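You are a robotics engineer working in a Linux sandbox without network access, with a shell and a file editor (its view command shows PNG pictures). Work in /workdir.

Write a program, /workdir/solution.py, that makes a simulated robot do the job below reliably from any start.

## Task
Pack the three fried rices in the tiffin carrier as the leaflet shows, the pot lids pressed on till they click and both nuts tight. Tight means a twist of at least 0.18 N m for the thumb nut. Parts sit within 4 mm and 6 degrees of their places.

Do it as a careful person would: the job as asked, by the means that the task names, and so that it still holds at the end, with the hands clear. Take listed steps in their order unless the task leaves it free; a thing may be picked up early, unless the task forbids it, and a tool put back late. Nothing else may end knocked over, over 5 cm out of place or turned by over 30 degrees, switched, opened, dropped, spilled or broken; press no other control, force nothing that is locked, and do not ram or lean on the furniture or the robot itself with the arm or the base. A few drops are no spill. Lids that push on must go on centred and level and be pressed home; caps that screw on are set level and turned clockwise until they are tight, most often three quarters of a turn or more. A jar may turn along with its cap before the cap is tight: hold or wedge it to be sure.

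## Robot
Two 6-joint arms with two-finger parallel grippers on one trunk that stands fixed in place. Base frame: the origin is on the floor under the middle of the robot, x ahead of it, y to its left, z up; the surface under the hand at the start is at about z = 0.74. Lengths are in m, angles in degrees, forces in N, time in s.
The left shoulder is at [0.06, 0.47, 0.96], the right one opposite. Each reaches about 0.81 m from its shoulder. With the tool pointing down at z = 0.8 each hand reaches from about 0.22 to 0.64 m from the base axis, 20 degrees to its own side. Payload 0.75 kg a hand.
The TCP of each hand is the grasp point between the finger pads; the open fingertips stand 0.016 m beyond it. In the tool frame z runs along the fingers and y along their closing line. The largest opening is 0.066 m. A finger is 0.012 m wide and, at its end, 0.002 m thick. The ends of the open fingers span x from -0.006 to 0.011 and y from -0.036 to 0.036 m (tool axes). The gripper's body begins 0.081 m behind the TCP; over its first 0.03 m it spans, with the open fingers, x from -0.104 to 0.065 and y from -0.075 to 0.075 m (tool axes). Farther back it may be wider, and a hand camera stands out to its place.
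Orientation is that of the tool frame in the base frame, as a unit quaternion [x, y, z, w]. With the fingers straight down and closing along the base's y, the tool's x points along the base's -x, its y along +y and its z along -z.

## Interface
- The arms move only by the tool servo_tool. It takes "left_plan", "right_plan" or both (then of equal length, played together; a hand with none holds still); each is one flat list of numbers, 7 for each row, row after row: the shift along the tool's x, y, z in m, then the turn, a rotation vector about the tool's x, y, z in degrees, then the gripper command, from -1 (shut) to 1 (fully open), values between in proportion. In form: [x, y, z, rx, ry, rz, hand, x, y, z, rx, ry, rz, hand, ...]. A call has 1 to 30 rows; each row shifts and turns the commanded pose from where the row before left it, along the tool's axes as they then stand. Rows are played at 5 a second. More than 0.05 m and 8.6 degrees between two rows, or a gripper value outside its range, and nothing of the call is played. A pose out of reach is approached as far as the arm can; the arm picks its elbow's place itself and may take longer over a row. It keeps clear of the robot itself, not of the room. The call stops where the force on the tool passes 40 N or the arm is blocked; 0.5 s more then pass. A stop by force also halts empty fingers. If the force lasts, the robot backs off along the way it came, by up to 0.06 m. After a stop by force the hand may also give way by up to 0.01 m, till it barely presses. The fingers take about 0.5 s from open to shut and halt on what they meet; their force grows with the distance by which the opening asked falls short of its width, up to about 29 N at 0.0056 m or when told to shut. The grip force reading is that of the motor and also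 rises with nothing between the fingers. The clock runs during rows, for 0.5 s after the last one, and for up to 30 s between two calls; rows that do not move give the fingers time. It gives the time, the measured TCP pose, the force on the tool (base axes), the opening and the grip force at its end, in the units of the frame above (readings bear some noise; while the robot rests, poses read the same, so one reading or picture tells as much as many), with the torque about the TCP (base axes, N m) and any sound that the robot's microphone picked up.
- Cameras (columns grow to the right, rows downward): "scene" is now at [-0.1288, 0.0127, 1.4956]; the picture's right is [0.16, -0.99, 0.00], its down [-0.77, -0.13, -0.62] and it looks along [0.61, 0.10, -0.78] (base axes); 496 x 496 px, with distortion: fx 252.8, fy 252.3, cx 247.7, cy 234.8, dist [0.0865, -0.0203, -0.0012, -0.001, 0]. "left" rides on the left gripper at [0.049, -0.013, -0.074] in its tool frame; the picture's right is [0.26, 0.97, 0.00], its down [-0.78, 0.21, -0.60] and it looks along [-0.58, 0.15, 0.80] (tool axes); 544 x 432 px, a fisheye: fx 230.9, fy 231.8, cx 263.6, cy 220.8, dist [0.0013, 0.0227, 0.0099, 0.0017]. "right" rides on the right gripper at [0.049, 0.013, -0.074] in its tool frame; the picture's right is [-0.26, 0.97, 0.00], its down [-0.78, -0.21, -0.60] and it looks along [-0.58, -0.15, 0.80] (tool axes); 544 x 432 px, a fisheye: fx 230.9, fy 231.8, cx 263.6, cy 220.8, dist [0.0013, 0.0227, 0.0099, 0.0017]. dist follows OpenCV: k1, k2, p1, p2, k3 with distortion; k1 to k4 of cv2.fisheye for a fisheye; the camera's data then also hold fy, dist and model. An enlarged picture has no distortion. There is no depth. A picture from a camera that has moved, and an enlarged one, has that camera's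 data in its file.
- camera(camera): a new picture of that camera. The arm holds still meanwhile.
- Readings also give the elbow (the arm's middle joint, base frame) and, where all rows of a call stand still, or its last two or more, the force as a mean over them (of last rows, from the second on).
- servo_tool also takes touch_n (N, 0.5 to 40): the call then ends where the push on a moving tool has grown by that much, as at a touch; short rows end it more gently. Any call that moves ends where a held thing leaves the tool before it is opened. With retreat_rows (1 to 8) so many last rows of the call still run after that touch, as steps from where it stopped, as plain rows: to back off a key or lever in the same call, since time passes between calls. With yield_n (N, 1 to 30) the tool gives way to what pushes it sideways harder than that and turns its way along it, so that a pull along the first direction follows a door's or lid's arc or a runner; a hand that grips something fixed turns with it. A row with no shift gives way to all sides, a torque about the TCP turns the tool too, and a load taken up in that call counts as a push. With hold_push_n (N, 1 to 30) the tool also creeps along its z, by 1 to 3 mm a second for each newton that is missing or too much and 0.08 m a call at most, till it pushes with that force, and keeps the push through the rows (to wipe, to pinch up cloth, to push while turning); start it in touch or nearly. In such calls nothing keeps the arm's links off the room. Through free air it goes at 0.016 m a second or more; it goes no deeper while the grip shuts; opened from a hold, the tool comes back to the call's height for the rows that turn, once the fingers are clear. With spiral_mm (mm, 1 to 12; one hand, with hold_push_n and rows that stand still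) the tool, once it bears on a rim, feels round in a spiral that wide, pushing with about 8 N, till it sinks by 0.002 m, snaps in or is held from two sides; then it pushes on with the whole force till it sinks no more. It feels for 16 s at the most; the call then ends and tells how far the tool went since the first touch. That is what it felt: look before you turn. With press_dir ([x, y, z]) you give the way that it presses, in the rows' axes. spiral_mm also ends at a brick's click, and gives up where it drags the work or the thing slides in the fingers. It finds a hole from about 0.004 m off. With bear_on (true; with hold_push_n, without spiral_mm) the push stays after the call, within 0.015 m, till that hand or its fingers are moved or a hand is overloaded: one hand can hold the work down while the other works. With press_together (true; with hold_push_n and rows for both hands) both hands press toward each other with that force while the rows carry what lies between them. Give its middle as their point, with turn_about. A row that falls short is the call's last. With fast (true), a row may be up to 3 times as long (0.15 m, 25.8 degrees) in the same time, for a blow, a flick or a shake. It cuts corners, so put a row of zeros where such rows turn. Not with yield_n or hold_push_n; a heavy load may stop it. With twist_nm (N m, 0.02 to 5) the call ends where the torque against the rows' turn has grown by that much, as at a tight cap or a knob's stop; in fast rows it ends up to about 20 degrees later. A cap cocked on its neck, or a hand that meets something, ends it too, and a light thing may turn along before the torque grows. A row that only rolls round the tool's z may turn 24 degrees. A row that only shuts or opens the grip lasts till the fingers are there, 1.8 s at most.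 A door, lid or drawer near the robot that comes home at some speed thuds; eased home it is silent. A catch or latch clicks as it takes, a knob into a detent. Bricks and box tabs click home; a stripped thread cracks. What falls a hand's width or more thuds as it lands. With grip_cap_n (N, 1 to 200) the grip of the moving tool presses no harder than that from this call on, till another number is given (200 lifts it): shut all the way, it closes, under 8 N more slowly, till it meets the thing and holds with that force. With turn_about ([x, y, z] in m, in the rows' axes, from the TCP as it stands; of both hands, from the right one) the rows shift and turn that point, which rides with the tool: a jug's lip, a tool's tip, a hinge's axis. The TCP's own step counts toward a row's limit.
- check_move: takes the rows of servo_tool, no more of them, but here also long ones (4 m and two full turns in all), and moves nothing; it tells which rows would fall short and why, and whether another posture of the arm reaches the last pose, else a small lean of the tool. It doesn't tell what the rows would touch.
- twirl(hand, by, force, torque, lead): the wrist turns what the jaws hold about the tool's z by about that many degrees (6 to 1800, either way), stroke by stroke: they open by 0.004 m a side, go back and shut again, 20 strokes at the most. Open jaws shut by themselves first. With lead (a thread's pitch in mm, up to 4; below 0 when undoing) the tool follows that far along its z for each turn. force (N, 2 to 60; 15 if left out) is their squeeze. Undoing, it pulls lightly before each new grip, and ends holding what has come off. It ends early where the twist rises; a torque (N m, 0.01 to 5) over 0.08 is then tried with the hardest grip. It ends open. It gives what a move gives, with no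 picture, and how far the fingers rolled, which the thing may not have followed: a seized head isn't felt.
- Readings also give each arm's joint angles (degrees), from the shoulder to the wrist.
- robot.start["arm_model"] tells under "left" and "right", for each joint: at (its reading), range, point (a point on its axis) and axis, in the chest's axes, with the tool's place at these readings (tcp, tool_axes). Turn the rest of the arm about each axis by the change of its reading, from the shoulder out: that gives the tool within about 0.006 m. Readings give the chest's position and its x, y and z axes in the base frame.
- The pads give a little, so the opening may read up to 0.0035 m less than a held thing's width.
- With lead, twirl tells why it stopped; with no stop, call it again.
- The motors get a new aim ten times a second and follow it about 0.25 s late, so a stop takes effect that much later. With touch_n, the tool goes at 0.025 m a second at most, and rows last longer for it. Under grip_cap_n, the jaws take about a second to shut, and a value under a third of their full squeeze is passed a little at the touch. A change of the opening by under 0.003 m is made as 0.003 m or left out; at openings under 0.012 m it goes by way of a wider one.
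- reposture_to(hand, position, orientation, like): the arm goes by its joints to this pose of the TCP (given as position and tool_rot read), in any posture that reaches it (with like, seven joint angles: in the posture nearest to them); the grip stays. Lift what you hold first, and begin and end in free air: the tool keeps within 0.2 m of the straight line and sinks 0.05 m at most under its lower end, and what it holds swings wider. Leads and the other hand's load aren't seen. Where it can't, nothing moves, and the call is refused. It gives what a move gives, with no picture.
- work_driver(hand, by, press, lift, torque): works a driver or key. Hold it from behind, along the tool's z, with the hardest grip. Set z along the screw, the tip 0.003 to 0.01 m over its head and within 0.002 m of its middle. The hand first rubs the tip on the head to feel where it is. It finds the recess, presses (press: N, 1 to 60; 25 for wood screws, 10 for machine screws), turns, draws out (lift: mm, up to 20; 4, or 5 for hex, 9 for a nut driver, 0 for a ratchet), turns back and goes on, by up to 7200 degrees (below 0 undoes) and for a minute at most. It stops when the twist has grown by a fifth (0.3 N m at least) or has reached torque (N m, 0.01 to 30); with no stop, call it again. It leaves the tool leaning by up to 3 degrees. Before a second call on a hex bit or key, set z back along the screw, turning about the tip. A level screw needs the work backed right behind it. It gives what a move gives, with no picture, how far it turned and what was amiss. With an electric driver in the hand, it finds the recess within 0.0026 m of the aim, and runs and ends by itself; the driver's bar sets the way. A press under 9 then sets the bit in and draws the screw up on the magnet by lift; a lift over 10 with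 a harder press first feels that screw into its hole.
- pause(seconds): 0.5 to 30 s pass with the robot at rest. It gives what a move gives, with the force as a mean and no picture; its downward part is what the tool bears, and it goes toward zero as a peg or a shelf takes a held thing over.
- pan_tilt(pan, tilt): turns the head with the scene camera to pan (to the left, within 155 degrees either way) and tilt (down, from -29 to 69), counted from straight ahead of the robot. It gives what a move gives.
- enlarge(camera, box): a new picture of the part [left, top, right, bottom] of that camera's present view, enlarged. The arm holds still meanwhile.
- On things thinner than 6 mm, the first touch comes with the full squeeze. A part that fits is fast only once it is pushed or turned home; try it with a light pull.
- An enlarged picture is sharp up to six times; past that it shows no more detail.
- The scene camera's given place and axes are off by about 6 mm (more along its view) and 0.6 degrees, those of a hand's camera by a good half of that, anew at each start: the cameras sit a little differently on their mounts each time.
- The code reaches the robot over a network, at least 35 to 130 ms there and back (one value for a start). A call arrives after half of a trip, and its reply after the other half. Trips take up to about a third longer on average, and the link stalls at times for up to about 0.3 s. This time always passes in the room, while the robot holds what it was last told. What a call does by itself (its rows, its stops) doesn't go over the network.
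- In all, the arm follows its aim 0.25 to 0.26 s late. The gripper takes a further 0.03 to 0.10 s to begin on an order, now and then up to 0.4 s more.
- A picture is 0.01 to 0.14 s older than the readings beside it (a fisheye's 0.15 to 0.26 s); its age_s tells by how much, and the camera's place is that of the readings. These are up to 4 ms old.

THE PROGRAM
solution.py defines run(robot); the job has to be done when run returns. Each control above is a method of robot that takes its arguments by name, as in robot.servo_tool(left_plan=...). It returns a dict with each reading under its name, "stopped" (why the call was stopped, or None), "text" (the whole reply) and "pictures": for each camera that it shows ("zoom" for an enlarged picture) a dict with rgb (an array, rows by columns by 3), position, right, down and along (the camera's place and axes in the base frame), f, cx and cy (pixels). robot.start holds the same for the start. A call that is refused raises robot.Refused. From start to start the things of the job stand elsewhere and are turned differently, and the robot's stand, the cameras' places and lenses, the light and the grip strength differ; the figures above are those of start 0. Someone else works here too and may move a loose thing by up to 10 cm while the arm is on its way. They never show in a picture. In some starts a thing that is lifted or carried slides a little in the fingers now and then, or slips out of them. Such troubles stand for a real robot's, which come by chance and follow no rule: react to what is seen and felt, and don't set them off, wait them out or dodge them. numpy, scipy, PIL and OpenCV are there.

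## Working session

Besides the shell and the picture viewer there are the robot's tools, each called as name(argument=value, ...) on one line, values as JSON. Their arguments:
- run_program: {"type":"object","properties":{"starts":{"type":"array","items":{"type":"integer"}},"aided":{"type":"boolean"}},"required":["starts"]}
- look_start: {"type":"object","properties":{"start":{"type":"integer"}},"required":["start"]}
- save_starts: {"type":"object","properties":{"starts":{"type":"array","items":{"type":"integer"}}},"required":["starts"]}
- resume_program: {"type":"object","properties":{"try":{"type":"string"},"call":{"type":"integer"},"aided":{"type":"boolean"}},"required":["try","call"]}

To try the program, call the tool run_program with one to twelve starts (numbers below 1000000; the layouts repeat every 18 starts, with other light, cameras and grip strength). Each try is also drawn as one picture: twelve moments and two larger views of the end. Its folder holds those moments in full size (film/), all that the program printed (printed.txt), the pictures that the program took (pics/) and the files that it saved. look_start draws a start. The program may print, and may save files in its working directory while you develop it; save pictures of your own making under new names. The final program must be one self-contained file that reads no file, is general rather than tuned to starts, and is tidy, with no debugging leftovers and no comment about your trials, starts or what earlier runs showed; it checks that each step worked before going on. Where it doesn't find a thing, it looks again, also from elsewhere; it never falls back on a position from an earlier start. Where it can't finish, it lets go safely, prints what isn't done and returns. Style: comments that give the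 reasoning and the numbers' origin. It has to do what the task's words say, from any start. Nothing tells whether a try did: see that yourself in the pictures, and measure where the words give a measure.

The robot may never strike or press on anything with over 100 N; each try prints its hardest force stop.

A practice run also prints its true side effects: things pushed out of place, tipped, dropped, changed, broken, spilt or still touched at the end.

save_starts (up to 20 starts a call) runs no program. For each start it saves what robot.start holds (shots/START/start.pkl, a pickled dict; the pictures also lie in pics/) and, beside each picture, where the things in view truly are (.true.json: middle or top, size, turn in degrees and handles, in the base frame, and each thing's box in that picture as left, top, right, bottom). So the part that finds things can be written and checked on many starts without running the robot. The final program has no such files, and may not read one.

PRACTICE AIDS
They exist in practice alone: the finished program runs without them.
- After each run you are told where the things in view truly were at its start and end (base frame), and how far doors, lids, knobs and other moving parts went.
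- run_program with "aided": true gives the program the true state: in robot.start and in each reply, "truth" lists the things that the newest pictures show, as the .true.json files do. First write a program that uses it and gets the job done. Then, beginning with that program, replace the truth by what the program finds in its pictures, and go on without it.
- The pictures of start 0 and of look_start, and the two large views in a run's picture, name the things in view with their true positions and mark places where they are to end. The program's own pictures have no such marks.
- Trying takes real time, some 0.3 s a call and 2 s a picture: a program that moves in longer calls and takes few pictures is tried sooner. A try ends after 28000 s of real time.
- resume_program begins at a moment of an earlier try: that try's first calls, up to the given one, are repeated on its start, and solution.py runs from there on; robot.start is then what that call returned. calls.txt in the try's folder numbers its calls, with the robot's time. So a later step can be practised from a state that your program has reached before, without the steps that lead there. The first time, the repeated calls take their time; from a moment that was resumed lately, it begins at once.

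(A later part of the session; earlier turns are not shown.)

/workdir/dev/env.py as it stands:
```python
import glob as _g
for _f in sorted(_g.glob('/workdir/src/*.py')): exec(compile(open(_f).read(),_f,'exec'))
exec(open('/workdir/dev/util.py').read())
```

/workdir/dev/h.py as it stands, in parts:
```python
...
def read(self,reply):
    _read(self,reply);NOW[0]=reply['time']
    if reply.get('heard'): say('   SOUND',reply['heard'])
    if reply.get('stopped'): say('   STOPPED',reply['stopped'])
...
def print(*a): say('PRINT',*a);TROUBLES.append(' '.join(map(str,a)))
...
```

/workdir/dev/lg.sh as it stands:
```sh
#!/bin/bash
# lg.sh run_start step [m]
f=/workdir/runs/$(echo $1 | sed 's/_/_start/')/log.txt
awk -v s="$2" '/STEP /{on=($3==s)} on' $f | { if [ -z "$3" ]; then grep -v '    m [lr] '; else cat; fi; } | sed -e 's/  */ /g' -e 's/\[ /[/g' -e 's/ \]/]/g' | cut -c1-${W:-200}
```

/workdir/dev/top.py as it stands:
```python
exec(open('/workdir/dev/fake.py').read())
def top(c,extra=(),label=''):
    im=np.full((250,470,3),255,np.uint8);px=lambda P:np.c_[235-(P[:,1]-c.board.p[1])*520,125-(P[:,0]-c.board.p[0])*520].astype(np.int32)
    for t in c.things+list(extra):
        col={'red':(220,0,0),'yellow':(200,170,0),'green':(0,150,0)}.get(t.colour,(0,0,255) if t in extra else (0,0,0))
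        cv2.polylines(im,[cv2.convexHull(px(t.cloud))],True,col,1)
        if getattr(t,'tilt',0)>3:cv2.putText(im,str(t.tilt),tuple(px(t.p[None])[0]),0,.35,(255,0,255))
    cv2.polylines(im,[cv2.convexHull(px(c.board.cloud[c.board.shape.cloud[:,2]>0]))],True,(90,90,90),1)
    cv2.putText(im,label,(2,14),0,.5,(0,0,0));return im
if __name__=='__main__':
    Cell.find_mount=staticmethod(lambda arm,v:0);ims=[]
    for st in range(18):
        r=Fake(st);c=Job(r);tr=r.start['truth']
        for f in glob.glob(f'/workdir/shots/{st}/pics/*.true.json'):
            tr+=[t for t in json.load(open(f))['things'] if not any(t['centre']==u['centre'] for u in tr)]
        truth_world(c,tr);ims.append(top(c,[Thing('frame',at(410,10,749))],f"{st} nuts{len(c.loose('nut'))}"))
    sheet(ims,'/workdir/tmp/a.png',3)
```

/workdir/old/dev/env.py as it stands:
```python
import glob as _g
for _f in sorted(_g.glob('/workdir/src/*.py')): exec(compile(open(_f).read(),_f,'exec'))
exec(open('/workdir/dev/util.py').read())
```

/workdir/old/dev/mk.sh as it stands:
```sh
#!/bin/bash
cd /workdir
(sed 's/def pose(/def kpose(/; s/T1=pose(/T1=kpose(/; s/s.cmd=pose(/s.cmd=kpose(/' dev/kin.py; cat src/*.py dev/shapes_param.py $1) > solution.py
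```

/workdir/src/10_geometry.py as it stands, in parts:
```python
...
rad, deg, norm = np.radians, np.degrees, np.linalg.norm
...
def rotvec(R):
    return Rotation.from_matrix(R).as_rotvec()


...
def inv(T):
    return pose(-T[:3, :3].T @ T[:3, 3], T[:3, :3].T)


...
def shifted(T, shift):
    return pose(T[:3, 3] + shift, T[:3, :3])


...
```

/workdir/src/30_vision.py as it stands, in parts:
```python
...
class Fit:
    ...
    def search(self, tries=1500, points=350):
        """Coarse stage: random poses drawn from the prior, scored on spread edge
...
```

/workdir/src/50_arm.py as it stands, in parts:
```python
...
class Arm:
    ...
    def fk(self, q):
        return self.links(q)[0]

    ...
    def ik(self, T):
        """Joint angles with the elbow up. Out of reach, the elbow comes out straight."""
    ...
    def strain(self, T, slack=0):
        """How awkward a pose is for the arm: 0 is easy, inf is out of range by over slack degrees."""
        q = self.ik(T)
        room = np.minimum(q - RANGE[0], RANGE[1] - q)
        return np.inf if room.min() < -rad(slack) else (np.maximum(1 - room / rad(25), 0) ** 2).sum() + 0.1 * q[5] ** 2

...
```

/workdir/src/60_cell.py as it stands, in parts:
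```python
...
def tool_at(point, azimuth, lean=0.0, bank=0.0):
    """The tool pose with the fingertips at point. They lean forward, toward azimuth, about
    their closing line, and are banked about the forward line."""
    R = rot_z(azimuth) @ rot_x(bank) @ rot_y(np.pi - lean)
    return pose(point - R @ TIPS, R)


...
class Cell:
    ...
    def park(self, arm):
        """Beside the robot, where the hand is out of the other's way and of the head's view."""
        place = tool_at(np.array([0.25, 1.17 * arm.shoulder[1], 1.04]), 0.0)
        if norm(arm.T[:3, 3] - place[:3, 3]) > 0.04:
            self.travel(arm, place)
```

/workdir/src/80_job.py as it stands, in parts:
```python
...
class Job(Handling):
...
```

```bash
cd /workdir; cat > dev/nl.py <<'E'
import re,sys
for s in sys.argv[1:]:
    print('==',s);on=False;line=''
    L=open(f'runs/{s.replace("_","_start")}/log.txt').read().split('\n')
    for l in L:
        l=re.sub(r' +',' ',l).replace('[ ','[').replace(' ]',']')
        b=l.split('] ',1)[1] if '] ' in l else l
        if b.startswith('START_NUT'): on=True;print(line);line='';print(l)
        if not on: continue
        if b.startswith('TRIAL'): print(line);line=b[6:].replace(' ','')+': '
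        elif b.startswith('NUT far'): line+=b[4:]
        elif b.startswith('NUT hover'): line+='h'+b.split('hover ')[1].split(' tilt')[0]+' '
        elif b.startswith('NUT '): line+=b.split(' ',2)[2].replace(' tilt ','t')+' '
        elif b.startswith('TEXT'):
            m=re.search(r"first touch[^:]*': (\[[^\]]*\])",b);line+=b.split(' ')[1]+'s '+b.split('hand): ')[1][:12]+' '+(m.group(1) if m else '')+' ' if 'hand): ' in b else b[:60]
        elif b.split(' ')[0] in('PRINT','SCREW_DOWN','TIGHTEN','SOUND') and 'no way' not in b: line+=' | '+b[:70]
    print(line)
E
python dev/nl.py 014_37 014_38 014_40 014_42 014_45 014_51 014_147; grep -m1 TEXT runs/014_start37/log.txt
```

```text
== 014_37

[845] START_NUT left
far [0.7 -1.2 35.5] tilt [1.2 1. 0.]
peck(0,0): h[1. 1.6 18.8] [-0.4 -0. 14.7]t[20.6 4.7 0.2] [-0.4 1.1 15.4]t[28.1 7.5 0.7] [2.1 -2.4 14.5]t[30.6 8.3 0.6] 
s4(0,0): h[0.2 -0.8 19.8] 19.8s it sank and  [0.0157, -0.0004, -0.0108] [33.1 -11.9 -11.]t[49. 13.8 -0.4] 
feel(0,0): h[0.2 -1.3 19.3] [-1.4 0.6 7.5]t[49.6 13.5 -0.5] 
s4(2,-1): h[1.9 -2. 18.9] 6.7s it sank and  [0.0067, -0.0007, -0.0025] [32.6 -19. -7.]t[49.9 13.5 -0.8] 
s6(-1,2.2): h[0.5 0.6 16.4] 8.9s it sank and  [0.0065, -0.0007, -0.0026] [31.1 -18. -6.7]t[52.5 14.4 -0.8] 
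feel(-2,-1): h[0.5 -4.1 19.] [-1. -0.1 6.7]t[53.1 14.1 -0.7] 
s3(1,2): h[2.1 0.8 20.8] 13.0s it sank and  [0.0143, -0.0014, -0.0063] [45.5 -21.6 -12.3]t[51.7 14.6 -0.5]  | SOUND thud | SCREW_DOWN left nut [0. 76. 174.8] | PRINT the left nut: the left arm: out of reach | PRINT the left nut: no clear way for the left arm
[1331] START_NUT left
far [-0.1 -0.6 31.2] tilt [2.4 -1.9 0.1]
peck(0,0): h[0.8 0.8 19.8] [-1.5 0.8 7.9]t[4. -3. 0.2] 
s4(0,0): h[-0.5 -0.2 19.3] 6.2s it sank and  [-0.0026, 0.0019, -0.0077] [-1.6 1. 7.9]t[7.8 -4.9 0.2] 
feel(0,0): h[2. -0.6 18.2] [-2.4 0.9 7.9]t[8.8 -6. 0.3] 
s4(2,-1): h[4.5 -2.4 19.2] 8.1s it sank and  [0.0054, -0.0044, -0.0141] [11.6 -10.2 0.8]t[0.8 0.3 -0.6] 
s6(-1,2.2): h[0.9 1.9 14.9] 14.1s it sank and  [0.0074, -0.0052, -0.0085] [5.6 -2.6 10.]t[-3.4 -3.5 -0.3] 
feel(-2,-1): h[-1.6 -1.4 17.2] [-1.3 -1.2 16.1]t[-3.2 -3.5 -0.3] 
s3(1,2): h[1.6 1.7 22.1] 18.4s it sank and  [-0.0069, -0.0054, -0.0098] [-10.2 0.7 5.2]t[-2.3 2. -0.2]  | SOUND thud | SCREW_DOWN left nut [0. 76. 174.8] | PRINT the left nut: the nut is not seen on its rod | PRINT the left nut: the nut is not seen where it was | PRINT the left nut: the nut is not seen where it was | PRINT Not done: the left nut, the right nut, the first chopstick, the 
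== 014_38

[820] START_NUT left
far [-2.2 1.7 33.2] tilt [0.9 -1.6 -0.4]
peck(0,0): h[0.3 -0.4 18.1] [-0.3 0.4 15.1]t[7.6 -12.1 -0.5] [0.2 0.3 15.7]t[11.8 -19.8 -0.5] [0.7 -1.8 15.7]t[13. -22.5 -0.6] 
s4(0,0): h[1.8 -1.3 20.] 4.6s it sank and  [0.0072, -0.0063, -0.0111] [8.5 -8.1 5.9]t[20.3 -35.7 -1.] 
feel(0,0): h[0.8 -0.1 18.7] [1.6 -2.3 14.4]t[20.4 -35.4 -0.9] 
s4(2,-1): h[3.8 -2. 17.8] 6.6s it sank and  [0.0072, -0.0035, -0.0009] [21.4 -16.8 4.6]t[20.4 -35.4 -0.9] 
s6(-1,2.2): h[1.1 1.2 18.9] 6.3s it sank and  [0.0116, -0.0121, -0.0093] [14.6 -15.3 5.1]t[20.3 -35.3 -0.9] 
feel(-2,-1): h[-1.1 -1.4 18.6] [-2. 1.4 7.1]t[19.7 -34.4 -1.1] 
s3(1,2): h[1.2 2. 20.2] TEXT 11.4 None {'left_mean force': [-5.17, 7.74, 5.5], 'righ[41.6 -22.9 -11.]t[19.1 -34. -1.3]  | SOUND thud | SCREW_DOWN left nut [0. 76. 174.8] | PRINT the left nut: the nut is not seen on its rod | PRINT Not done: the left nut, the right nut, the first chopstick, the 
== 014_40

[820] START_NUT left
far [-0.1 -0.7 32.9] tilt [-0.2 -1.1 0.]
peck(0,0): h[-0.6 0.9 19.4] [-0.7 0.1 15.3]t[0.7 -19.2 0.4] [0.5 0.1 15.9]t[0.7 -22.3 0.4] [0.9 0. 15.9]t[0.7 -24.8 0.3] 
s4(0,0): h[0.1 -0.1 18.3] TEXT 17.1 None {'left_mean force': [-3.18, 6.08, 7.41], 'rig[21.9 -10.8 -1.4]t[0.6 -45. -0.4] 
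feel(0,0): h[0.1 -1.5 16.7] [-0.5 0.3 6.3]t[0.6 -45.7 -0.4] 
s4(2,-1): h[3.2 -2.3 20.8] 6.2s it sank and  [0.01, 0.0, -0.0064] [29.6 -17. -4.4]t[0.4 -45. -0.5] 
s6(-1,2.2): h[2.2 -0. 18.4] 6.7s it sank and  [0.0207, -0.0185, -0.0118] [19.1 -16.7 2.6]t[0.5 -52.7 -0.4] 
feel(-2,-1):  | PRINT the left nut: the left arm: out of reach
[1031] START_NUT left
far [1.9 -0. 32.3] tilt [1.4 0.5 -0.1]
peck(0,0): h[0.2 0.1 20.1] [0.3 -0.9 15.8]t[15.2 5.5 0.1] [-0.7 1.5 16.7]t[19. 6.6 0.] [1.3 -3.2 14.8]t[27.9 8.3 -0.6] 
s4(0,0): h[-0. -0. 19.4] 14.3s it sank and  [0.004, -0.002, -0.0045] [28.2 -12.1 -6.3]t[46.5 14. -1.] 
feel(0,0): h[-0.2 -0.8 19.5] [0.3 -0.1 6.1]t[47.4 14.1 -1.] 
s4(2,-1): h[1.4 -2.2 21.2] 8.7s it sank and  [0.0082, -0.0001, -0.0034] [37.8 -16.9 -9.8]t[48.2 14. -0.5] 
s6(-1,2.2): h[0.8 -0.4 19.3] 8.6s it sank and  [0.0077, 0.0, -0.0029] [35. -16.9 -8.1]t[49.3 14.2 -0.8] 
feel(-2,-1): h[0.1 -2.3 19.7] [0.3 -0.6 6.4]t[49.8 14.2 -1.1] 
s3(1,2): h[0.8 0.6 22.4] 8.5s it sank and  [0.0067, -0.0001, -0.0026] [37. -17. -8.2]t[49.9 14.1 -1.1]  | SOUND thud | SCREW_DOWN left nut [0. 76. 174.8] | PRINT the left nut: the nut is not seen on its rod
[1521] START_NUT left
 | PRINT the left nut: no clear way for the left arm
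[1576] START_NUT left
far [-1.3 0.7 33.6] tilt [1. 3.6 -0.]
peck(0,0): h[-0.1 0.8 19.4] [0.7 -0.3 11.2]t[3.1 1.2 -0.1] [0.9 -2.2 11.3]t[1.3 0.5 -0.] [-1.4 0.8 9.4]t[2. -0.5 -0.] 
s4(0,0): h[-1.1 -0.4 19.4] 10.0s it sank and  [-0.0039, 0.0035, -0.014] [-2.2 1.2 -2.5]t[4.6 6.8 -0.1] 
feel(0,0): h[0.9 -0.5 20.] [-0.8 0.3 6.9]t[3.5 6. -0.] 
s4(2,-1): h[1.4 -0.9 17.] 10.1s it sank and  [0.0028, -0.0036, -0.0068] [10.5 -9. 0.2]t[11.4 2.2 -0.6] 
s6(-1,2.2): h[-1.2 2.8 20.5] 8.5s it sank and  [0.0015, -0.003, -0.0044] [7.3 -9.4 0.1]t[10.7 6.7 0.6] 
feel(-2,-1): h[-3.2 0.8 20.2] [2.1 -1.9 10.4]t[12. 5.6 0.1] 
s3(1,2): h[4.6 1.1 22.7] TEXT 18.6 None {'left_mean force': [-3.57, 2.6, 8.03], 'righ[6.6 -4.7 6.8]t[15.5 10.6 2.6]  | SCREW_DOWN left nut [0. 76. 174.8] | PRINT the left nut: the nut is not seen on its rod | PRINT Not done: the left nut, the right nut, the first chopstick, the 
== 014_42

[837] START_NUT left
far [-1.2 -0.7 33.9] tilt [-2.1 -1.6 -0.1]
peck(0,0): h[-0.2 0.4 17.7] [0.1 -0.5 17.8]t[-2.7 -1.1 -0.1] [-0. 0.2 17.4]t[-13.1 10.8 -1.4] [0.4 1.2 17.1]t[-18.7 16.2 -1.6] 
s4(0,0): h[0.5 1.4 19.3] 5.4s it sank and  [0.0106, -0.0053, -0.0111] [13.6 -9.6 0.9]t[-33.3 32. -1.] 
feel(0,0): h[6. -0.1 16.1] [-1.2 -0.1 6.8]t[-33.2 31.2 -1.2] 
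s4(2,-1): h[1.8 1.4 19.8] 16.9s it sank and  [0.009, -0.0017, -0.0084] [39.9 -16.9 -12.2]t[-33.2 31.2 -0.7] 
s6(-1,2.2): h[-2.4 1. 17.5] 9.6s it sank and  [0.0075, 0.0002, -0.0028] [35.6 -16.8 -9.3]t[-33.4 31.2 -1.3] 
feel(-2,-1): h[-2.4 -0.9 19.] [0.4 -0.4 7.4]t[-33.1 31.2 -1.2] 
s3(1,2): h[0.1 2.4 19.6] 8.8s it sank and  [0.0071, -0.0001, -0.0026] [37. -17.8 -10.4]t[-33.4 30.9 -0.4]  | SOUND thud | SCREW_DOWN left nut [0. 76. 174.8] | PRINT the left nut: the nut is not seen on its rod | PRINT the left nut: the nut is not seen where it was | PRINT the left nut: the nut is not seen where it was | PRINT the left nut: the right arm: stopped in row 6 (right hand): the 
[2013] START_NUT left
far [-1.2 1.5 31.5] tilt [0.7 1.2 -0.2]
peck(0,0): h[0.7 -0.5 20.9] [1. -0.6 14.7]t[11.7 -0.6 0.3] [0.1 -1.5 14.9]t[16.3 -1.5 0.] [-1.6 0.4 8.8]t[16.5 -1.1 0.2] 
s4(0,0): h[0.5 0.3 20.8] 3.9s it sank and  [0.004, -0.0022, -0.006] [8.3 -6.2 8.7]t[21. -0.8 0.3] 
feel(0,0): h[-0.9 1.3 19.8] [0.6 -0.8 15.3]t[23.9 -1. 0.2] 
s4(2,-1): h[1.6 -0.8 19.2] 5.7s it sank and  [0.0062, -0.0026, -0.0089] [12.8 -8.4 1.7]t[27.7 -0.7 0.2] 
s6(-1,2.2): h[0. 1.8 20.3] 5.3s it sank and  [0.0035, -0.0029, -0.0056] [8.1 -5.1 9.5]t[30.2 -0.9 0.1] 
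feel(-2,-1): h[-2.3 -0.6 17.8] [-2.1 0.8 7.9]t[30.4 -1. 0.1] 
s3(1,2): h[2.2 1.2 19.8] 5.0s it sank and  [0.0086, -0.0041, -0.0086] [17.3 -10.2 1.6]t[30.4 -1.2 0.1]  | SOUND thud | SCREW_DOWN left nut [0. 76. 174.8] | PRINT the left nut: the nut is not seen on its rod | SOUND thud, thud | PRINT the left nut: the nut is not found | PRINT Not done: the left nut, the right nut, the first chopstick, the 
== 014_45

[960] START_NUT left
far [-1.8 3.4 32.8] tilt [0.4 1.8 -0.2]
peck(0,0): h[0.1 1. 16.9] [0.3 -0.4 13.7]t[11.9 8.9 -0.5] [0.7 0.3 13.7]t[20.8 14.3 -0.7] [-2.6 1.3 7.6]t[21.3 14.7 -0.6] 
s4(0,0): h[2.8 -1.8 19.5] 5.4s it sank and  [0.0108, -0.008, -0.0135] [8. -9. 6.1]t[34.2 18. -0.4] 
feel(0,0): h[3.4 -2.4 13.2] [-1.3 0.9 6.4]t[42.1 23.2 -0.3] 
s4(2,-1): h[-3. 1.3 11.1] 8.0s it sank and  [0.0104, -0.01, 0.0062] [20.5 -25.3 35.6]t[53.8 22.5 -3.5]  | PRINT the left nut: the left arm: stopped in row 4 (left hand): the fo
[1170] START_NUT left
far [-3.3 -0.3 31.4] tilt [-1. 3.1 0.]
peck(0,0): h[0.3 0.4 20.4] [0.8 -0.1 14.6]t[-0.9 3.7 0.1] [-1.6 -0.4 9.4]t[-3.4 9.6 0.2] 
s4(0,0): h[0.1 0.5 19.6] 5.9s it sank and  [0.0035, -0.0035, -0.005] [10.9 -10.4 8.2]t[2.7 1.6 -0.] 
feel(0,0): h[1.4 -1.2 17.8] [3.1 -1.8 12.5]t[3.9 -3.7 0.5] 
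s4(2,-1): h[2.5 -1.1 17.] 12.6s it sank and  [0.0091, 0.003, -0.0064] [15.1 0.1 9.7]t[14.1 -17.3 0.2] 
s6(-1,2.2):  | PRINT the left nut: the left arm: stopped in row 4 (left hand): the ar | PRINT the left nut: the left arm: stopped in row 24 (left hand): the a | PRINT the left nut: the left arm: out of reach | PRINT the left nut: the left arm: out of reach | PRINT the left nut: the left arm: out of reach | PRINT the left nut: the left arm: out of reach | PRINT withdrawing: the left arm: out of reach | SOUND thud | PRINT withdrawing: the left arm: out of reach | PRINT withdrawing: the left arm: out of reach | PRINT Not done: the left nut, the right nut, the first chopstick, the 
== 014_51

[933] START_NUT left
far [-1.8 3.1 33.6] tilt [0.1 -0.6 -0.]
peck(0,0): h[0.7 0.1 17.5] [-0.8 -0.3 14.5]t[-0.7 -0.4 -0.] [2.2 -1. 12.1]t[-9.6 2.4 -0.1] [-2.3 -0.5 13.1]t[-10.1 2.5 0.] 
s4(0,0): h[-1.2 0.7 21.2] 12.3s it sank and  [0.0034, -0.0031, -0.0087] [5.5 -6.4 7.]t[-24.9 7.5 -0.4] 
feel(0,0): h[0.4 -0.5 17.6] [-0.6 0.6 7.2]t[-24.9 7.1 -0.2] 
s4(2,-1): h[1.3 -0. 21.1] 17.6s it sank and  [0.0062, -0.0019, -0.0032] [23.7 -11.7 -0.9]t[-25.5 7.4 -0.1] 
s6(-1,2.2): h[-1.3 0.5 19.] TEXT 15.4 None {'left_mean force': [-3.7, 4.59, 7.26], 'righ[6.7 1.9 8.]t[-25.8 6.9 0.] 
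feel(-2,-1): h[-8.2 -4.1 19.5] [0.5 -1.9 14.1]t[-25.2 6.7 0.1] 
s3(1,2): h[1.7 0.9 17.8] 3.4s it sank and  [0.0029, -0.0034, -0.0049] [9.2 -7.7 9.4]t[-26.1 6.9 0.1]  | SOUND thud | SCREW_DOWN left nut [0. 76. 174.8] | PRINT the left nut: the nut is not seen on its rod
[1454] START_NUT left
far [-3. 2.8 39.5] tilt [-0.2 0.7 -0.]
peck(0,0): h[-0. 0.2 17.] [1.1 -0.2 14.5]t[-0.1 0.6 -0.1] [-0.6 1.4 7.4]t[-1.3 -0.5 -0.1] 
s4(0,0): h[-0. -0.6 18.5] 18.4s it sank and  [0.0017, -0.0008, -0.0046] [-0.6 1.4 7.2]t[-3.5 -0.4 -0.2] 
feel(0,0): h[-8.1 1.4 14.4] [-4.5 0.5 13.8]t[-12.5 -0. 0.3] 
s4(2,-1): h[-6.7 3.4 17.9] 6.3s it sank and  [0.0038, -0.0001, -0.006] [-3.7 3.9 17.2]t[-26.2 4.5 -0.] 
s6(-1,2.2):  | PRINT the left nut: the left arm: stopped in row 4 (left hand): the he | SCREW_DOWN left nut [0. 76. 174.8] | TIGHTEN False [0.04, 0.02, 0.02, 0.02, 0.1, 0.05, 0.06, 0.08, 0.04, 0. | TIGHTEN True [0.1, 0.11, 0.29, 0.31, 0.33] | PRINT the right nut: the nut is not found | PRINT the right nut: the nut is not found | PRINT the right nut: the nut is not found | PRINT the right nut: the nut is not found | PRINT the right nut: the nut is not found | PRINT the right nut: the nut is not found | PRINT the right nut: the nut is not found | PRINT Not done: the right nut, the first chopstick, the second chopsti
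== 014_147

[947] START_NUT left
far [3.1 3.1 32.5] tilt [-1. -0.3 -0.]
peck(0,0): h[-0.5 -0.3 18.] [-1.3 0.4 14.3]t[4. -4.4 -0.] [-0.6 -0.3 14.2]t[12.8 -22.9 -0.2] [1.4 -1.1 13.8]t[16.2 -30.1 -0.4] 
s4(0,0): h[0.6 0.3 20.3] 5.9s it sank and  [0.007, -0.0017, -0.0037] [23.3 -17.5 -3.8]t[20.7 -39.7 -0.6] 
feel(0,0): h[0.9 -0.7 21.3] [-0.7 0.6 6.6]t[20.9 -39.3 -0.4] 
s4(2,-1): h[-3.3 -1.5 11.4] 1.8s the held thi  [10.5 -5.1 42.9]t[22.1 -48.4 -7.3] 
s6(-1,2.2): h[0.4 8.1 21.4]  | PRINT the left nut: the left arm: out of reach | SCREW_DOWN left nut [0. 76. 174.8] | TIGHTEN False [0.03, 0.02, 0.04, 0.09, 0.02, 0.04, 0.06, 0.02, 0.02, 0 | TIGHTEN True [0.27, 0.25, 0.21, 0.21, 0.18, 0.14, 0.08, 0.12, 0.16, 0. | PRINT Not done: the right nut, the first chopstick, the second chopsti
[909]   TEXT 19.8 stopped in row 3 (left hand): it sank and bears again, or is held from two sides; the commanded pose is now the measured one {'left_mean force': [-1.82, 5.83, 7.13], 'right_mean force': [0.0, -0.02, -0.02], "left joints allow a turn about the tool's z of": [170.0, -170.0], 'the left tool went since the first touch': [0.0157, -0.0004, -0.0108], 'stopped in row 3 (left hand)': 'it sank and bears again, or is held from two sides; the commanded pose is now the measured one'} time: 908.9 | left_position: [0.443, 0.0628, 0.9306] | left_tool_rot: [0.415, 0.855, -0.099, 0.295] | left_contact_force: [0.0, 1.7, 0.4] | left_mean force: [-1.82, 5.83, 7.13] | left_wrist_torque: [-0.12, -0.02, -0.03] | left_width: 0.0258 | left_finger_force: 31.9 | left_jo
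```

```bash
cd /workdir; for d in runs/014_* runs/013_start36 runs/013_start47; do echo $d $(tail -3 $d/printed.txt | cut -c1-120) $(tail -1 $d/log.txt | cut -c1-8) calls $(wc -l < $d/calls.txt); done; cat dev/replay.py; cat dev/fake.py; cat dev/x3.py | head -30; cat dev/t5.py
```

```text
runs/014_start147 9 troubles; Not done: the right nut, the first chops ; real 4097 cpu 342 MB 226 [1252] P calls 721
runs/014_start37 7 troubles; Not done: the left nut, the right nut, t ; real 5980 cpu 983 MB 234 [2221] P calls 800
runs/014_start38 7 troubles; Not done: the left nut, the right nut, t ; real 3371 cpu 351 MB 233 [1064] P calls 560
runs/014_start40 8 troubles; Not done: the left nut, the right nut, t ; real 5512 cpu 588 MB 231 [1757] P calls 857
runs/014_start42 8 troubles; Not done: the left nut, the right nut, t ; real 6630 cpu 1353 MB 239 [2478] P calls 826
runs/014_start43 7 troubles; Not done: the yellow pot's lid, the gree ; real 2150 cpu 272 MB 217 [732] PR calls 346
runs/014_start45 10 troubles; Not done: the left nut, the right nut, t ; real 4069 cpu 374 MB 229 [1296] P calls 673
runs/014_start48 7 troubles; Not done: the left nut, the right nut, t ; real 3728 cpu 457 MB 226 [1233] P calls 578
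runs/014_start51 9 troubles; Not done: the right nut, the first chops ; real 8479 cpu 1563 MB 240 [3445] P calls 1050
runs/014_start59 7 troubles; Not done: bringing the frame within reac ; real 1955 cpu 1059 MB 233 [123] PR calls 75
runs/013_start36 4 troubles; The carrier is packed. ; real 7977 [2452] P calls 1096
runs/013_start47 3 troubles; The carrier is packed. ; real 7323 [2280] P calls 1002
exec(open('/workdir/dev/env.py').read())
def looks(run): return {l[-1]:l for l in pickle.load(open(f'/workdir/runs/{run}/log.pkl','rb')) if l[0]=='look'}
def things_of(l):
    th=[Thing(k,T,colour=c) for k,c,T,*_ in l[8]];held=[t for t,x in zip(th,l[8]) if x[3]]
    return th,(held[0] if held else None)
def pics_of(run):
    """picture files grouped by look"""
    fs=sorted(glob.glob(f'/workdir/runs/{run}/pics/*.png'));return fs
def rebuild(run,n):
    """a Job in the state after look n (the other arm parked)"""
    exec(open('/workdir/dev/fake.py').read().split("exec(open('/workdir/dev/env.py').read())")[1],globals())
    L=looks(run);l=L[n];Cell.find_mount=staticmethod(lambda arm,v:setattr(arm,'mount',inv(arm.fk(arm.q))@v.T))
    c=Job(Fake(0));th,held=things_of(l);c.things=th;c.set_board([t for t in th if t.kind=='board'][0]);c.carrier=[t for t in th if t.kind=='frame']
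    c.carrier+=[t for t in th if t is not held and t.kind!='frame' and norm(t.p[:2]-c.frame.p[:2])<.09 and t.p[2]>.7515]
    for a in c.arms:
        a.place(a.ik(tool_at(np.array([0.25, 1.17 * a.shoulder[1], 1.04]), 0.0)))
        if a.name==l[1]:
            a.errors,a.mount,a.width=l[5],l[6],l[7];a.held=held
            if held: a.grip=a.anchor=inv(l[3])@held.T
            a.place(l[2]);arm=a
    return c,arm
def why(c,arm,goal,rise=0.03,radius=.5):
    gap=c.gaps(arm,arm.width);print('goal q',deg(arm.ik(goal)).round(),'gap',round(gap(goal)*1e3),'start',round(gap(arm.T)*1e3))
    for T in c.arch(arm,arm.T,goal,max(arm.T[2,3],goal[2,3])+rise,radius)[::3]: print('  ',(T[:3,3]*1e3).round(),deg(arm.ik(T)).round(),round(gap(T)*1e3))
"""offline stand-in for planning tests: no pictures, perfect arm"""
exec(open('/workdir/dev/env.py').read())
class Fake:
    class Refused(Exception):pass
    def __init__(s,st):
        s.start=pickle.load(open(f'/workdir/shots/{st}/start.pkl','rb'));s.r=dict(s.start);s.t=0
        s.start['truth']=json.load(open(glob.glob(f'/workdir/shots/{st}/pics/*scene.true.json')[0]))['things']
        for f in glob.glob(f'/workdir/shots/{st}/pics/*.true.json'):
            s.start['truth']+=[t for t in json.load(open(f))['things'] if not any(t['centre']==u['centre'] for u in s.start['truth'])]
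        if st%18==3: s.start['truth'].append(dict(name='thumb nut',centre=[.587,-.35,.75],tilt=50,yaw=0,foot_top_z=[.74,.76]))
        s.T={h:pose(s.r[h+'_position'],Rotation.from_quat(s.r[h+'_tool_rot']).as_matrix()) for h in('left','right')}
    def servo_tool(s,**k):
        for h in s.T:
            if h+'_plan' in k:
                rows=np.reshape(k[h+'_plan'],(-1,7));s.t+=.2*len(rows)+.5
                for r in rows:
                    assert norm(r[:3])<=.05 and norm(r[3:6])<=8.6,r
                    s.T[h]=s.T[h]@pose(r[:3],rot(rad(r[3:6])))
                s.r[h+'_position']=s.T[h][:3,3];s.r[h+'_tool_rot']=Rotation.from_matrix(s.T[h][:3,:3]).as_quat();s.r[h+'_width']=(r[6]+1)*.033
        s.r['time']=s.t;s.r['stopped']=None;s.r['text']='';return dict(s.r)
_h=open('/workdir/dev/h.py').read();exec(_h[_h.index('KIND='):_h.index('LOG=[]')]);exec(_h[_h.index('def scene_zoom'):_h.index('def scene_zoom')])
def first_look(c,arm):
    s=np.sign(arm.shoulder[1]);B=c.board.p
    for p,az,ln in(((B[0]-.03,B[1]+s*.3,.98),-s*20,0),((B[0]-.05,s*.15,.97),-s*45,20)):
        c.travel(arm,tool_at(np.array(p),rad(az),rad(ln)));c.look(arm)
def save_pano(c,name):
    v=c.panorama(np.array([.454,.08,.749]));r=c.robot.camera(camera='scene')
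    pickle.dump(dict(rgb=v.rgb,f=v.f[0],cx=v.centre[0]+.5,cy=v.centre[1]+.5,**dict(zip(("right","down","along","position"),v.T[:3].T)),truth=r['truth']),open(name+'.pkl','wb'));return r['truth']
def experiment(robot):
    c=Job(robot);truth_world(c,robot.start['truth']);L,R=c.arms
    for arm in c.arms: c.park(arm)
    c.robot.pan_tilt(pan=7,tilt=50)
    truth_world(c,save_pano(c,'pano0'))
    first_look(c,L);first_look(c,R)
    steps=[(c.bring_frame_near,)]
    for col,z in TIERS.items(): steps+=[(c.pack_tier,col,z),(c.pack_pot,col,z),(c.pack_cap,)]
    steps+=[(c.pack_lid,),(c.pack_handle,),(c.pack_nut,1),(c.pack_nut,-1),(c.stow,'stick',30),(c.stow,'stick',8),(c.stow,'paddle',-26)]
    k=0
    while k<len(steps):
        f,*a=steps[k];say('STEP',k,f.__name__,a)
        try: f(*a);k+=1
        except (Trouble,ValueError,IndexError) as e:
            say('TROUBLE',repr(e),traceback.format_exc().split('\n')[-6:-5]);print(k,e)
            if k==0: break
            k=11 if k<11 else 14 if k==11 else k+1
            for arm in c.arms:
                if arm.held: c.carrier.append(arm.held);arm.held=None
                arm.aim=arm.fk(arm.q);arm.set_fingers(min(66,arm.width+12));arm.line(raised(arm.T,.04),free=False)
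    for arm in c.arms: c.park(arm)
    save_pano(c,'pano1')
exec(open('/workdir/dev/fake.py').read())
np.set_printoptions(precision=0,suppress=True,linewidth=170)
from collections import defaultdict
class F1:
    support=defaultdict(lambda:1);seen={};share=staticmethod(lambda *a:1)
Cell.look=lambda s,*a,**k:F1
Cell.close_up=lambda *a:None
Cell.find_mount=staticmethod(lambda arm,v:setattr(arm,'mount',inv(arm.fk(arm.q))@v.T))
_grab=Handling.grab;V='-v' in sys.argv
def grab(s,arm,t,g):
    arm.want=HOLDS[t.kind].width;OUTP.append(f"{t.kind[:3]}{arm.name[0].upper()}{deg(tilt_of(-g)):.0f}");_grab(s,arm,t,g)
Handling.grab=grab
_read=Arm.read
def read(s,r):
    _read(s,r);s.snaps+=1
    if s.opening==0: s.width=getattr(s,'want',0)
Arm.read=read
Job.check_seated=lambda s,arm,t,seat,**k:setattr(t,'T',s.frame.T@seat)
Job.screw_down=lambda s,arm,t,seat:(arm.line(s.over_rod(seat)),arm.line(raised(arm.T,.035)))
_drag=Job.drag
def drag(s,g): OUTP.append(f"S{g[:2,3]*1e3}");_drag(s,g)
Job.drag=drag
_watch=Job.watch
def watch(s,*a):
    r=_watch(s,*a)
    if r is None: OUTP.append('!nowatch')
    return r
Job.watch=watch
for st in [int(a) for a in sys.argv[1:] if a!='-v']:
    r=Fake(st);t0=time.time();c=Job(r);OUTP=[]
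    for a in c.arms:c.park(a)
    truth_world(c,r.start['truth'])
    steps=[(c.bring_frame_near,)]
    for k,col in enumerate(('red','yellow','green')): steps+=[(c.pack_tier,col),(c.pack_pot,col),(c.pack_cap,)]
    steps+=[(c.pack_lid,),(c.pack_handle,)]+[(c.pack_nut,1),(c.pack_nut,-1)][:len(c.loose('nut'))]+[(c.stow,'stick',30),(c.stow,'stick',8),(c.stow,'paddle',-26)]
    for f,*a in steps:
        c.bound=None
        try:f(*a)
        except (Trouble,IndexError) as e:
            OUTP.append(f"!!{f.__name__}:{e}!!")
            if V: import traceback;traceback.print_exc()
            for arm in c.arms:
                if arm.held: arm.held.T=pose([2,2,2]);c.carrier.append(arm.held);arm.held=None
                arm.line(raised(arm.T,.05))
    print(st,f'{time.time()-t0:.0f}s t{r.t:.0f}',*OUTP,flush=True)
```

```bash
cd /workdir; W=190 dev/lg.sh 014_43 7 | cut -c1-190 | grep -v '^\[[0-9]*\] q' | head -70; echo; W=150 dev/lg.sh 014_59 0 | grep -v ' L[0-9]'; W=150 dev/lg.sh 014_59 1 | head
```

```text
[501] STEP 7 the yellow pot's lid
[501] FETCH cap [0.7 -1. 84.2] 0.024
[501] SET_ASIDE cap [322.2 177.5 749.]
[501] GRAB left cap [3.5 -0. 18.]
[521] L66 l sc0.73 d[0.7 1.3 -0.9][-0.1 -0.3 -0.3] | cap 0.94/79 [0.3 1.2 -0.8] y-0.0 t28.7
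[524] L67 l sc0.76 d[-0.3 0.2 1.][-0.1 0.2 0.] | cap 0.86/91 [-0.9 0.3 0.8] y0.0 t25.8
[527] PRINT the yellow pot's lid: the left arm: out of reach
[527] FREE_HANDS
[529] SURVEY None
[538] cpu 3 missing []
[538] FETCH cap [0.7 -1. 84.2] 0.024
[538] SET_ASIDE cap [322. 157.5 749.]
[538] GRAB left cap [3.5 -0. 18.]
[563] PRINT the yellow pot's lid: the left arm: out of reach
[563] FREE_HANDS
[564] SURVEY None
[573] cpu 3 missing []
[573] FETCH cap [0.7 -1. 84.2] 0.024
[573] SET_ASIDE cap [322. 157.5 749.]
[573] GRAB left cap [3.5 -0. 18.]
[593] PRINT the yellow pot's lid: the left arm: out of reach
[593] FREE_HANDS
[595] SURVEY None
[604] cpu 3 missing []
[604] FETCH cap [0.7 -1. 84.2] 0.024
[604] SET_ASIDE cap [322. 157.5 749.]
[604] GRAB left cap [3.5 -0. 18.]
[626] PRINT the yellow pot's lid: the left arm: out of reach
[626] FREE_HANDS
[628] SURVEY None
[637] cpu 3 missing []
[637] FETCH cap [0.7 -1. 84.2] 0.024
[637] SET_ASIDE cap [322. 157.5 749.]
[637] GRAB left cap [3.5 -0. 18.]
[660] PRINT the yellow pot's lid: the left arm: out of reach
[660] FREE_HANDS
[662] SURVEY None
[671] cpu 3 missing []
[671] FETCH cap [0.7 -1. 84.2] 0.024
[671] SET_ASIDE cap [322. 157.5 749.]
[671] GRAB left cap [3.5 -0. 18.]
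[692] PRINT the yellow pot's lid: the left arm: out of reach
[692] FREE_HANDS
[693] SURVEY None
[702] cpu 3 missing []
[702] FETCH cap [0.7 -1. 84.2] 0.024
[702] SET_ASIDE cap [322. 157.5 749.]
[702] GRAB left cap [3.5 -0. 18.]
[722] PRINT the yellow pot's lid: the left arm: out of reach
[722] FREE_HANDS ()
[732] PRINT Not done: the yellow pot's lid, the green tier, the green pot, the green pot's lid, the carrier lid, the handle, the left nut, the right nut, the first chopstick, the second chop

[0] STEP 0 finding the parts
[0] SURVEY
[13] find frame 0.71 [496.8 32.6 749.] y0 t0
[13] find red tier 0.63 [634. 338.4 748.] y87 t8
[13] find yellow tier 0.83 [453.3 -268.3 749.] y0 t0
[13] find green tier 0.68 [431.7 333.8 749.] y13 t0
[13] find lid 0.74 [357.1 -133.5 749.] y0 t0
[13] find handle 0.77 [527.4 -117.3 749.] y90 t0
[13] find stick 0.78 [593.9 -272.3 749.] y0 t0
[13] find stick 0.72 [594.5 -222.3 749.] y1 t0
[13] find paddle 0.60 [592.1 -322.3 749.] y-10 t0
[13] find red pot 0.61 [538.2 165.4 749.] y-0 t0
[13] find yellow pot 0.75 [349.9 137. 749.] y0 t0
[13] find green pot 0.58 [412.8 166.4 749.] y0 t0
[13] find cap 0.94 [286.7 47.4 740.] y0 t0
[13] find cap 0.91 [331.6 -19.5 749.] y0 t0
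[13] find cap 0.84 [354.3 48.6 749.] y-0 t0
[13] find nut 0.66 [317.3 -332.9 749.] y0 t0
[13] find nut 0.24 [395.9 175.5 754.3] y-68 t45
[81] find nut 0.65 [629.2 -297.5 747.3] y-5 t54
[81] find nut 0.46 [630. -298. 747.7] y7 t56
[81] cpu 103 missing []
[81] STEP 1 bringing the frame within reach
[81] PRINT bringing the frame within reach: no room for the frame within reach
[81] FREE_HANDS
[81] SURVEY None
[123] cpu 3 missing []
[123] PRINT bringing the frame within reach: no room for the frame within reach
[123] FREE_HANDS
[123] SURVEY None
[123] cpu 4 missing []
[123] PRINT bringing the frame within reach: no room for the frame within reach
```

```bash
cd /workdir; W=190 dev/lg.sh 014_43 7 m | head -22; W=190 dev/lg.sh 014_43 0 | grep find; grep -n -i 'out of reach' runs/014_start43/calls.txt | head -3 | cut -c1-400; ls runs/014_start43 | head -5; tail -3 runs/014_start43/calls.txt | cut -c1-300; cat dev/t8.py dev/t9.py dev/t6.py
```

```text
[501] STEP 7 the yellow pot's lid
[501] FETCH cap [0.7 -1. 84.2] 0.024
[501] SET_ASIDE cap [322.2 177.5 749.]
[501] GRAB left cap [3.5 -0. 18.]
[501] q [-74. 47. 78. 33. 51. -92.] lean 0.0
[521] m l n15 e[2.1 -1.9 7.4][-0.3 -0.9 0.1] F[-0.3 2.1 0.4] w56.3 
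[521] L66 l sc0.73 d[0.7 1.3 -0.9][-0.1 -0.3 -0.3] | cap 0.94/79 [0.3 1.2 -0.8] y-0.0 t28.7
[524] m l n2 e[1.4 -0.7 3.3][-0.1 -0.2 -0.1] F[-1.2 5. -0.2] w56.3 
[524] L67 l sc0.76 d[-0.3 0.2 1.][-0.1 0.2 0.] | cap 0.86/91 [-0.9 0.3 0.8] y0.0 t25.8
[526] m l n1 e[0.4 -0.3 -0.6][-0.3 -0.2 0.2] F[0.2 1.1 -0.3] w56.3 
[527] PRINT the yellow pot's lid: the left arm: out of reach
[527] FREE_HANDS
[529] m l n3 e[0.7 0.2 -7.9][0.5 0.2 -0.3] F[0.6 -3.3 -0.4] w56.3 touch 
[529] SURVEY None
[538] m l n35 e[3.9 -1. -6.2][-1.4 -0.1 -0.3] F[-1.7 -1.3 -1.] w56.3 
[538] cpu 3 missing []
[538] FETCH cap [0.7 -1. 84.2] 0.024
[538] SET_ASIDE cap [322. 157.5 749.]
[538] GRAB left cap [3.5 -0. 18.]
[538] q [-74. 48. 76. 32. 53. -91.] lean 0.0
[563] PRINT the yellow pot's lid: the left arm: out of reach
[563] FREE_HANDS
[0] STEP 0 finding the parts
[12] find frame 0.77 [501.6 25.8 749.] y-0 t0
[12] find red tier 0.71 [578.9 368.4 749.] y149 t0
[12] find yellow tier 0.84 [453.7 -274.3 749.] y-1 t0
[12] find green tier 0.76 [378.8 327.6 749.] y-1 t0
[12] find lid 0.74 [359.5 -138.3 749.] y-1 t0
[12] find handle 0.78 [530.2 -124.5 749.] y90 t0
[12] find stick 0.81 [595.1 -230.3 749.] y-1 t0
[12] find stick 0.80 [594.1 -280.6 749.] y-1 t0
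[12] find paddle 0.60 [591.5 -330.2 749.] y-12 t0
[12] find red pot 0.58 [425.6 166. 749.] y-0 t0
[12] find yellow pot 0.82 [301.6 192. 749.] y-1 t0
[12] find green pot 0.62 [571.8 159. 749.] y-0 t0
[12] find cap 0.95 [289.8 -22.7 749.1] y-2 t26
[12] find cap 0.94 [366.4 162.2 749.] y-0 t0
[12] find cap 0.91 [367. 15.8 749.] y-0 t0
[12] find nut 0.85 [558. -352.2 749.] y-0 t0
[12] find nut 0.78 [330.6 -390.1 741.8] y-1 t15
L001.jpg
L002.jpg
L003.jpg
L004.jpg
L005.jpg
344 732.1 s servo_tool
345 732.1 s camera
346 732.2 s enlarge
__name__='x';exec(open('/workdir/dev/t6.py').read())
_fs=Handling.find_spot
def fs(s,t,*a,**k):
    r=_fs(s,t,*a,**k);print(t,r and (r[0].arm.name,round(r[0].cost,1),r[1][:2,3]*1e3),end='; ',flush=True);return r
Handling.find_spot=fs
_pc=Job.plan_clearing
def pc(s,g,*a):
    print('\n',g[:2,3]*1e3,*a,end=': ');return _pc(s,g,*a)
Job.plan_clearing=pc
c=world_of(int(sys.argv[1]));c.bring_frame_near()
__name__='x';exec(open('/workdir/dev/t6.py').read())
c=world_of(9);c.frame.T=at(410,30,749);c.things=[t for t in c.things if t.kind in('frame','board','nut','stick','paddle')]
for k,z in [('tier',4),('tier',50),('tier',96),('lid',140.5),('handle',171)]: c.things.append(Thing(k,c.frame.T@at(0,0,z)));c.carrier.append(c.things[-1])
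nut=c.loose('nut')[1];L,R=c.arms
for x in range(350,620,20):
    print(x,end=': ')
    for y in range(160,-130,-20):
        T=at(x,y,749)
        if norm(T[:2,3]-[.42,.03])<.085: print('   .   ',end='');continue
        r=[c.plan(nut,T,T,0,arms=[a]) for a in c.arms];print('/'.join(f'{p.cost:3.1f}' if p else '---' for p in r),end=' ')
    print()
src=open('/workdir/dev/t5.py').read();exec(src[:src.index('for st in [int')]);_t=open('/workdir/dev/top.py').read();exec(_t[_t.index('def top'):_t.index('if __name__')])
def world_of(st):
    r=Fake(st);c=Job(r)
    for a in c.arms:c.park(a)
    truth_world(c,r.start['truth']);return c
OUTP=[]
if __name__=='__main__' and len(sys.argv)<2:
  ims=[]
  for st in (15,12,9):
    c=world_of(st);ims.append(top(c,[Thing('frame',at(410,10,749))],f'{st} B{c.board.p*1e3}'))
    try: c.bring_frame_near()
    except Trouble as e: print(e)
    ims.append(top(c));print(st,[(str(t),(t.p*1e3)[:2]) for t in c.things if t.kind in('nut','handle','frame','lid','cap')])
  sheet([cv2.resize(i,None,fx=1.5,fy=1.5) for i in ims],'/workdir/tmp/a.png',2)
```

View /workdir/runs/014_start43/L067.jpg

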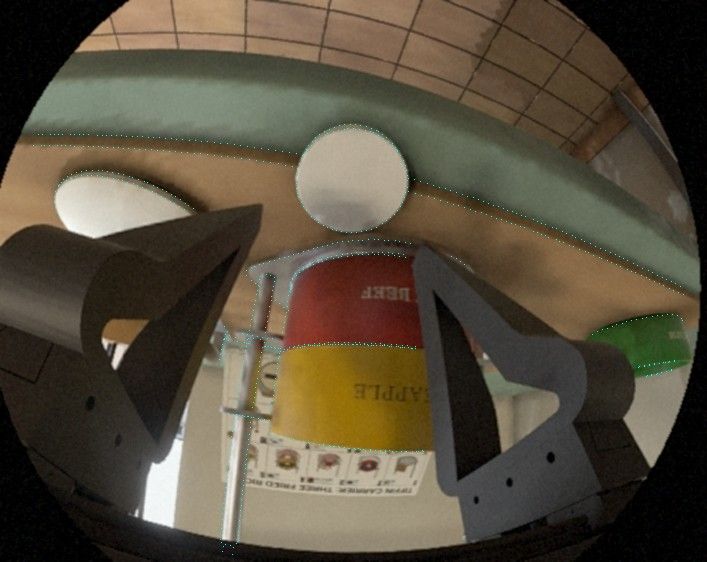

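```bash
cd /workdir; cat dev/mk.sh; cat > dev/x6.py <<'E'
def run(robot):
    c=Job(robot);L,R=c.arms
    for a in c.arms: c.park(a)
    def check(arm,T,n=6):
        q0,q1=arm.q,arm.ik(T);rows=[];P=arm.aim
        for s in np.arange(1,n+1)/n:
            Q=arm.fk(q0+s*(q1-q0)) if s<1 else T
            if s<1: Q=shifted(Q,[0.05*np.sin(np.pi*s),0,0])
            D=inv(P)@Q;rows+=[*D[:3,3],*deg(rotvec(D[:3,:3])),1];P=Q
        return robot.check_move(**{arm.name+'_plan':rows})
    r=check(L,L.fk(rad([-74,47,78,33,51,-92])));print(r['text'][:900]);print([k for k in r])
    print(robot.start['arm_model']['left'])
    rng=np.random.default_rng(0);out=[]
    while len(out)<260:
        arm=c.arms[len(out)%2]
        T=tool_at(np.array([rng.uniform(.26,.36),rng.uniform(-.3,.3),rng.choice([.755,.8,.95])]),rng.uniform(-np.pi,np.pi),rad(rng.uniform(-40,50)))
        if arm.strain(T)==np.inf: continue
        r=check(arm,T);out.append((arm.name,T,r['text']))
    import pickle;pickle.dump(out,open('probe.pkl','wb'))
E
bash dev/mk.sh dev/x6.py
```

```text
#!/bin/bash
cd /workdir
cat src/*.py "$@" > solution.py
```

run_program(starts=[43])

```text
start 43: the program ran to its end; ended at 27 s after 263 calls; force stops 0; side effects: none; picture: runs/015_start43/film.png
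truly, at the start (base frame, m): red tier middle [0.568, 0.372, 0.774], turned 60.0 degrees; red garnish pot middle [0.417, 0.169, 0.766], turned -96.0 degrees; yellow tier middle [0.449, -0.27, 0.774], turned -90.0 degrees; yellow garnish pot middle [0.293, 0.194, 0.766], turned -150.0 degrees; green tier middle [0.369, 0.33, 0.774], turned -90.0 degrees; green garnish pot middle [0.563, 0.163, 0.766], turned -5.0 degrees; carrier lid middle [0.354, -0.135, 0.764], turned -90.0 degrees; carrier handle middle [0.524, -0.12, 0.771], turned 0.0 degrees; travel chopstick middle [0.589, -0.225, 0.839], turned -90.0 degrees; travel chopstick middle [0.589, -0.275, 0.839], turned -90.0 degrees; bamboo rice paddle middle [0.587, -0.325, 0.824], turned -90.0 degrees; pot lid middle [0.358, 0.165, 0.754], turned 163.0 degrees; pot lid middle [0.36, 0.019, 0.754], turned 31.0 degrees; pot lid middle [0.281, -0.02, 0.753], turned 102.0 degrees; thumb nut middle [0.327, -0.389, 0.749], turned 119.0 degrees; thumb nut middle [0.554, -0.347, 0.756], turned -71.0 degrees
truly, at the end (base frame, m): red tier middle [0.568, 0.372, 0.774], turned 60.0 degrees; red garnish pot middle [0.417, 0.169, 0.766], turned -96.0 degrees; yellow tier middle [0.449, -0.27, 0.774], turned -90.0 degrees; yellow garnish pot middle [0.293, 0.194, 0.766], turned -150.0 degrees; green tier middle [0.369, 0.33, 0.774], turned -90.0 degrees; green garnish pot middle [0.563, 0.163, 0.766], turned -5.0 degrees; carrier lid middle [0.354, -0.135, 0.764], turned -90.0 degrees; carrier handle middle [0.524, -0.12, 0.771], turned 0.0 degrees; travel chopstick middle [0.589, -0.225, 0.839], turned -90.0 degrees; travel chopstick middle [0.589, -0.275, 0.839], turned -90.0 degrees; bamboo rice paddle middle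 [0.587, -0.325, 0.824], turned -90.0 degrees; pot lid middle [0.358, 0.165, 0.754], turned 163.0 degrees; pot lid middle [0.36, 0.019, 0.754], turned 31.0 degrees; pot lid middle [0.281, -0.02, 0.753], turned 102.0 degrees; thumb nut middle [0.327, -0.389, 0.749], turned 119.0 degrees; thumb nut middle [0.554, -0.347, 0.756], turned -71.0 degrees
every row is in reach
['stopped', 'text', 'every row is in reach', 'pictures']
{'at': [51.17, 12.89, 0.0, 79.12, 0.14, 88.75, 51.05], 'range': [[-175.0, 175.0], [-104.0, 70.0], [0.0, 0.0], [2.0, 178.0], [-175.0, 175.0], [-105.0, 126.0], [-175.0, 175.0]], 'point': [[0.06, 0.47, -0.0481], [0.06, 0.47, 0.0], [0.06, 0.47, 0.0], [0.1384, 0.3727, 0.2792], [0.2637, 0.217, 0.2722], [0.3264, 0.1391, 0.2687], [0.3253, 0.14, 0.1639]], 'axis': [[0.0, 0.0, -1.0], [0.779, 0.6271, 0.0], [0.0, 0.0, 0.0], [0.779, 0.6271, 0.0], [-0.6267, 0.7785, 0.035], [0.7789, 0.6271, -0.0025], [0.0102, -0.0087, 0.9999]], 'slides': [False, False, False, False, False, False, False], 'tcp': [0.3244, 0.1408, 0.0689], 'tool_axes': [[-1.0, 0.0011, 0.0094], [0.0012, 1.0, 0.0087], [-0.0094, 0.0087, -0.9999]]}
```

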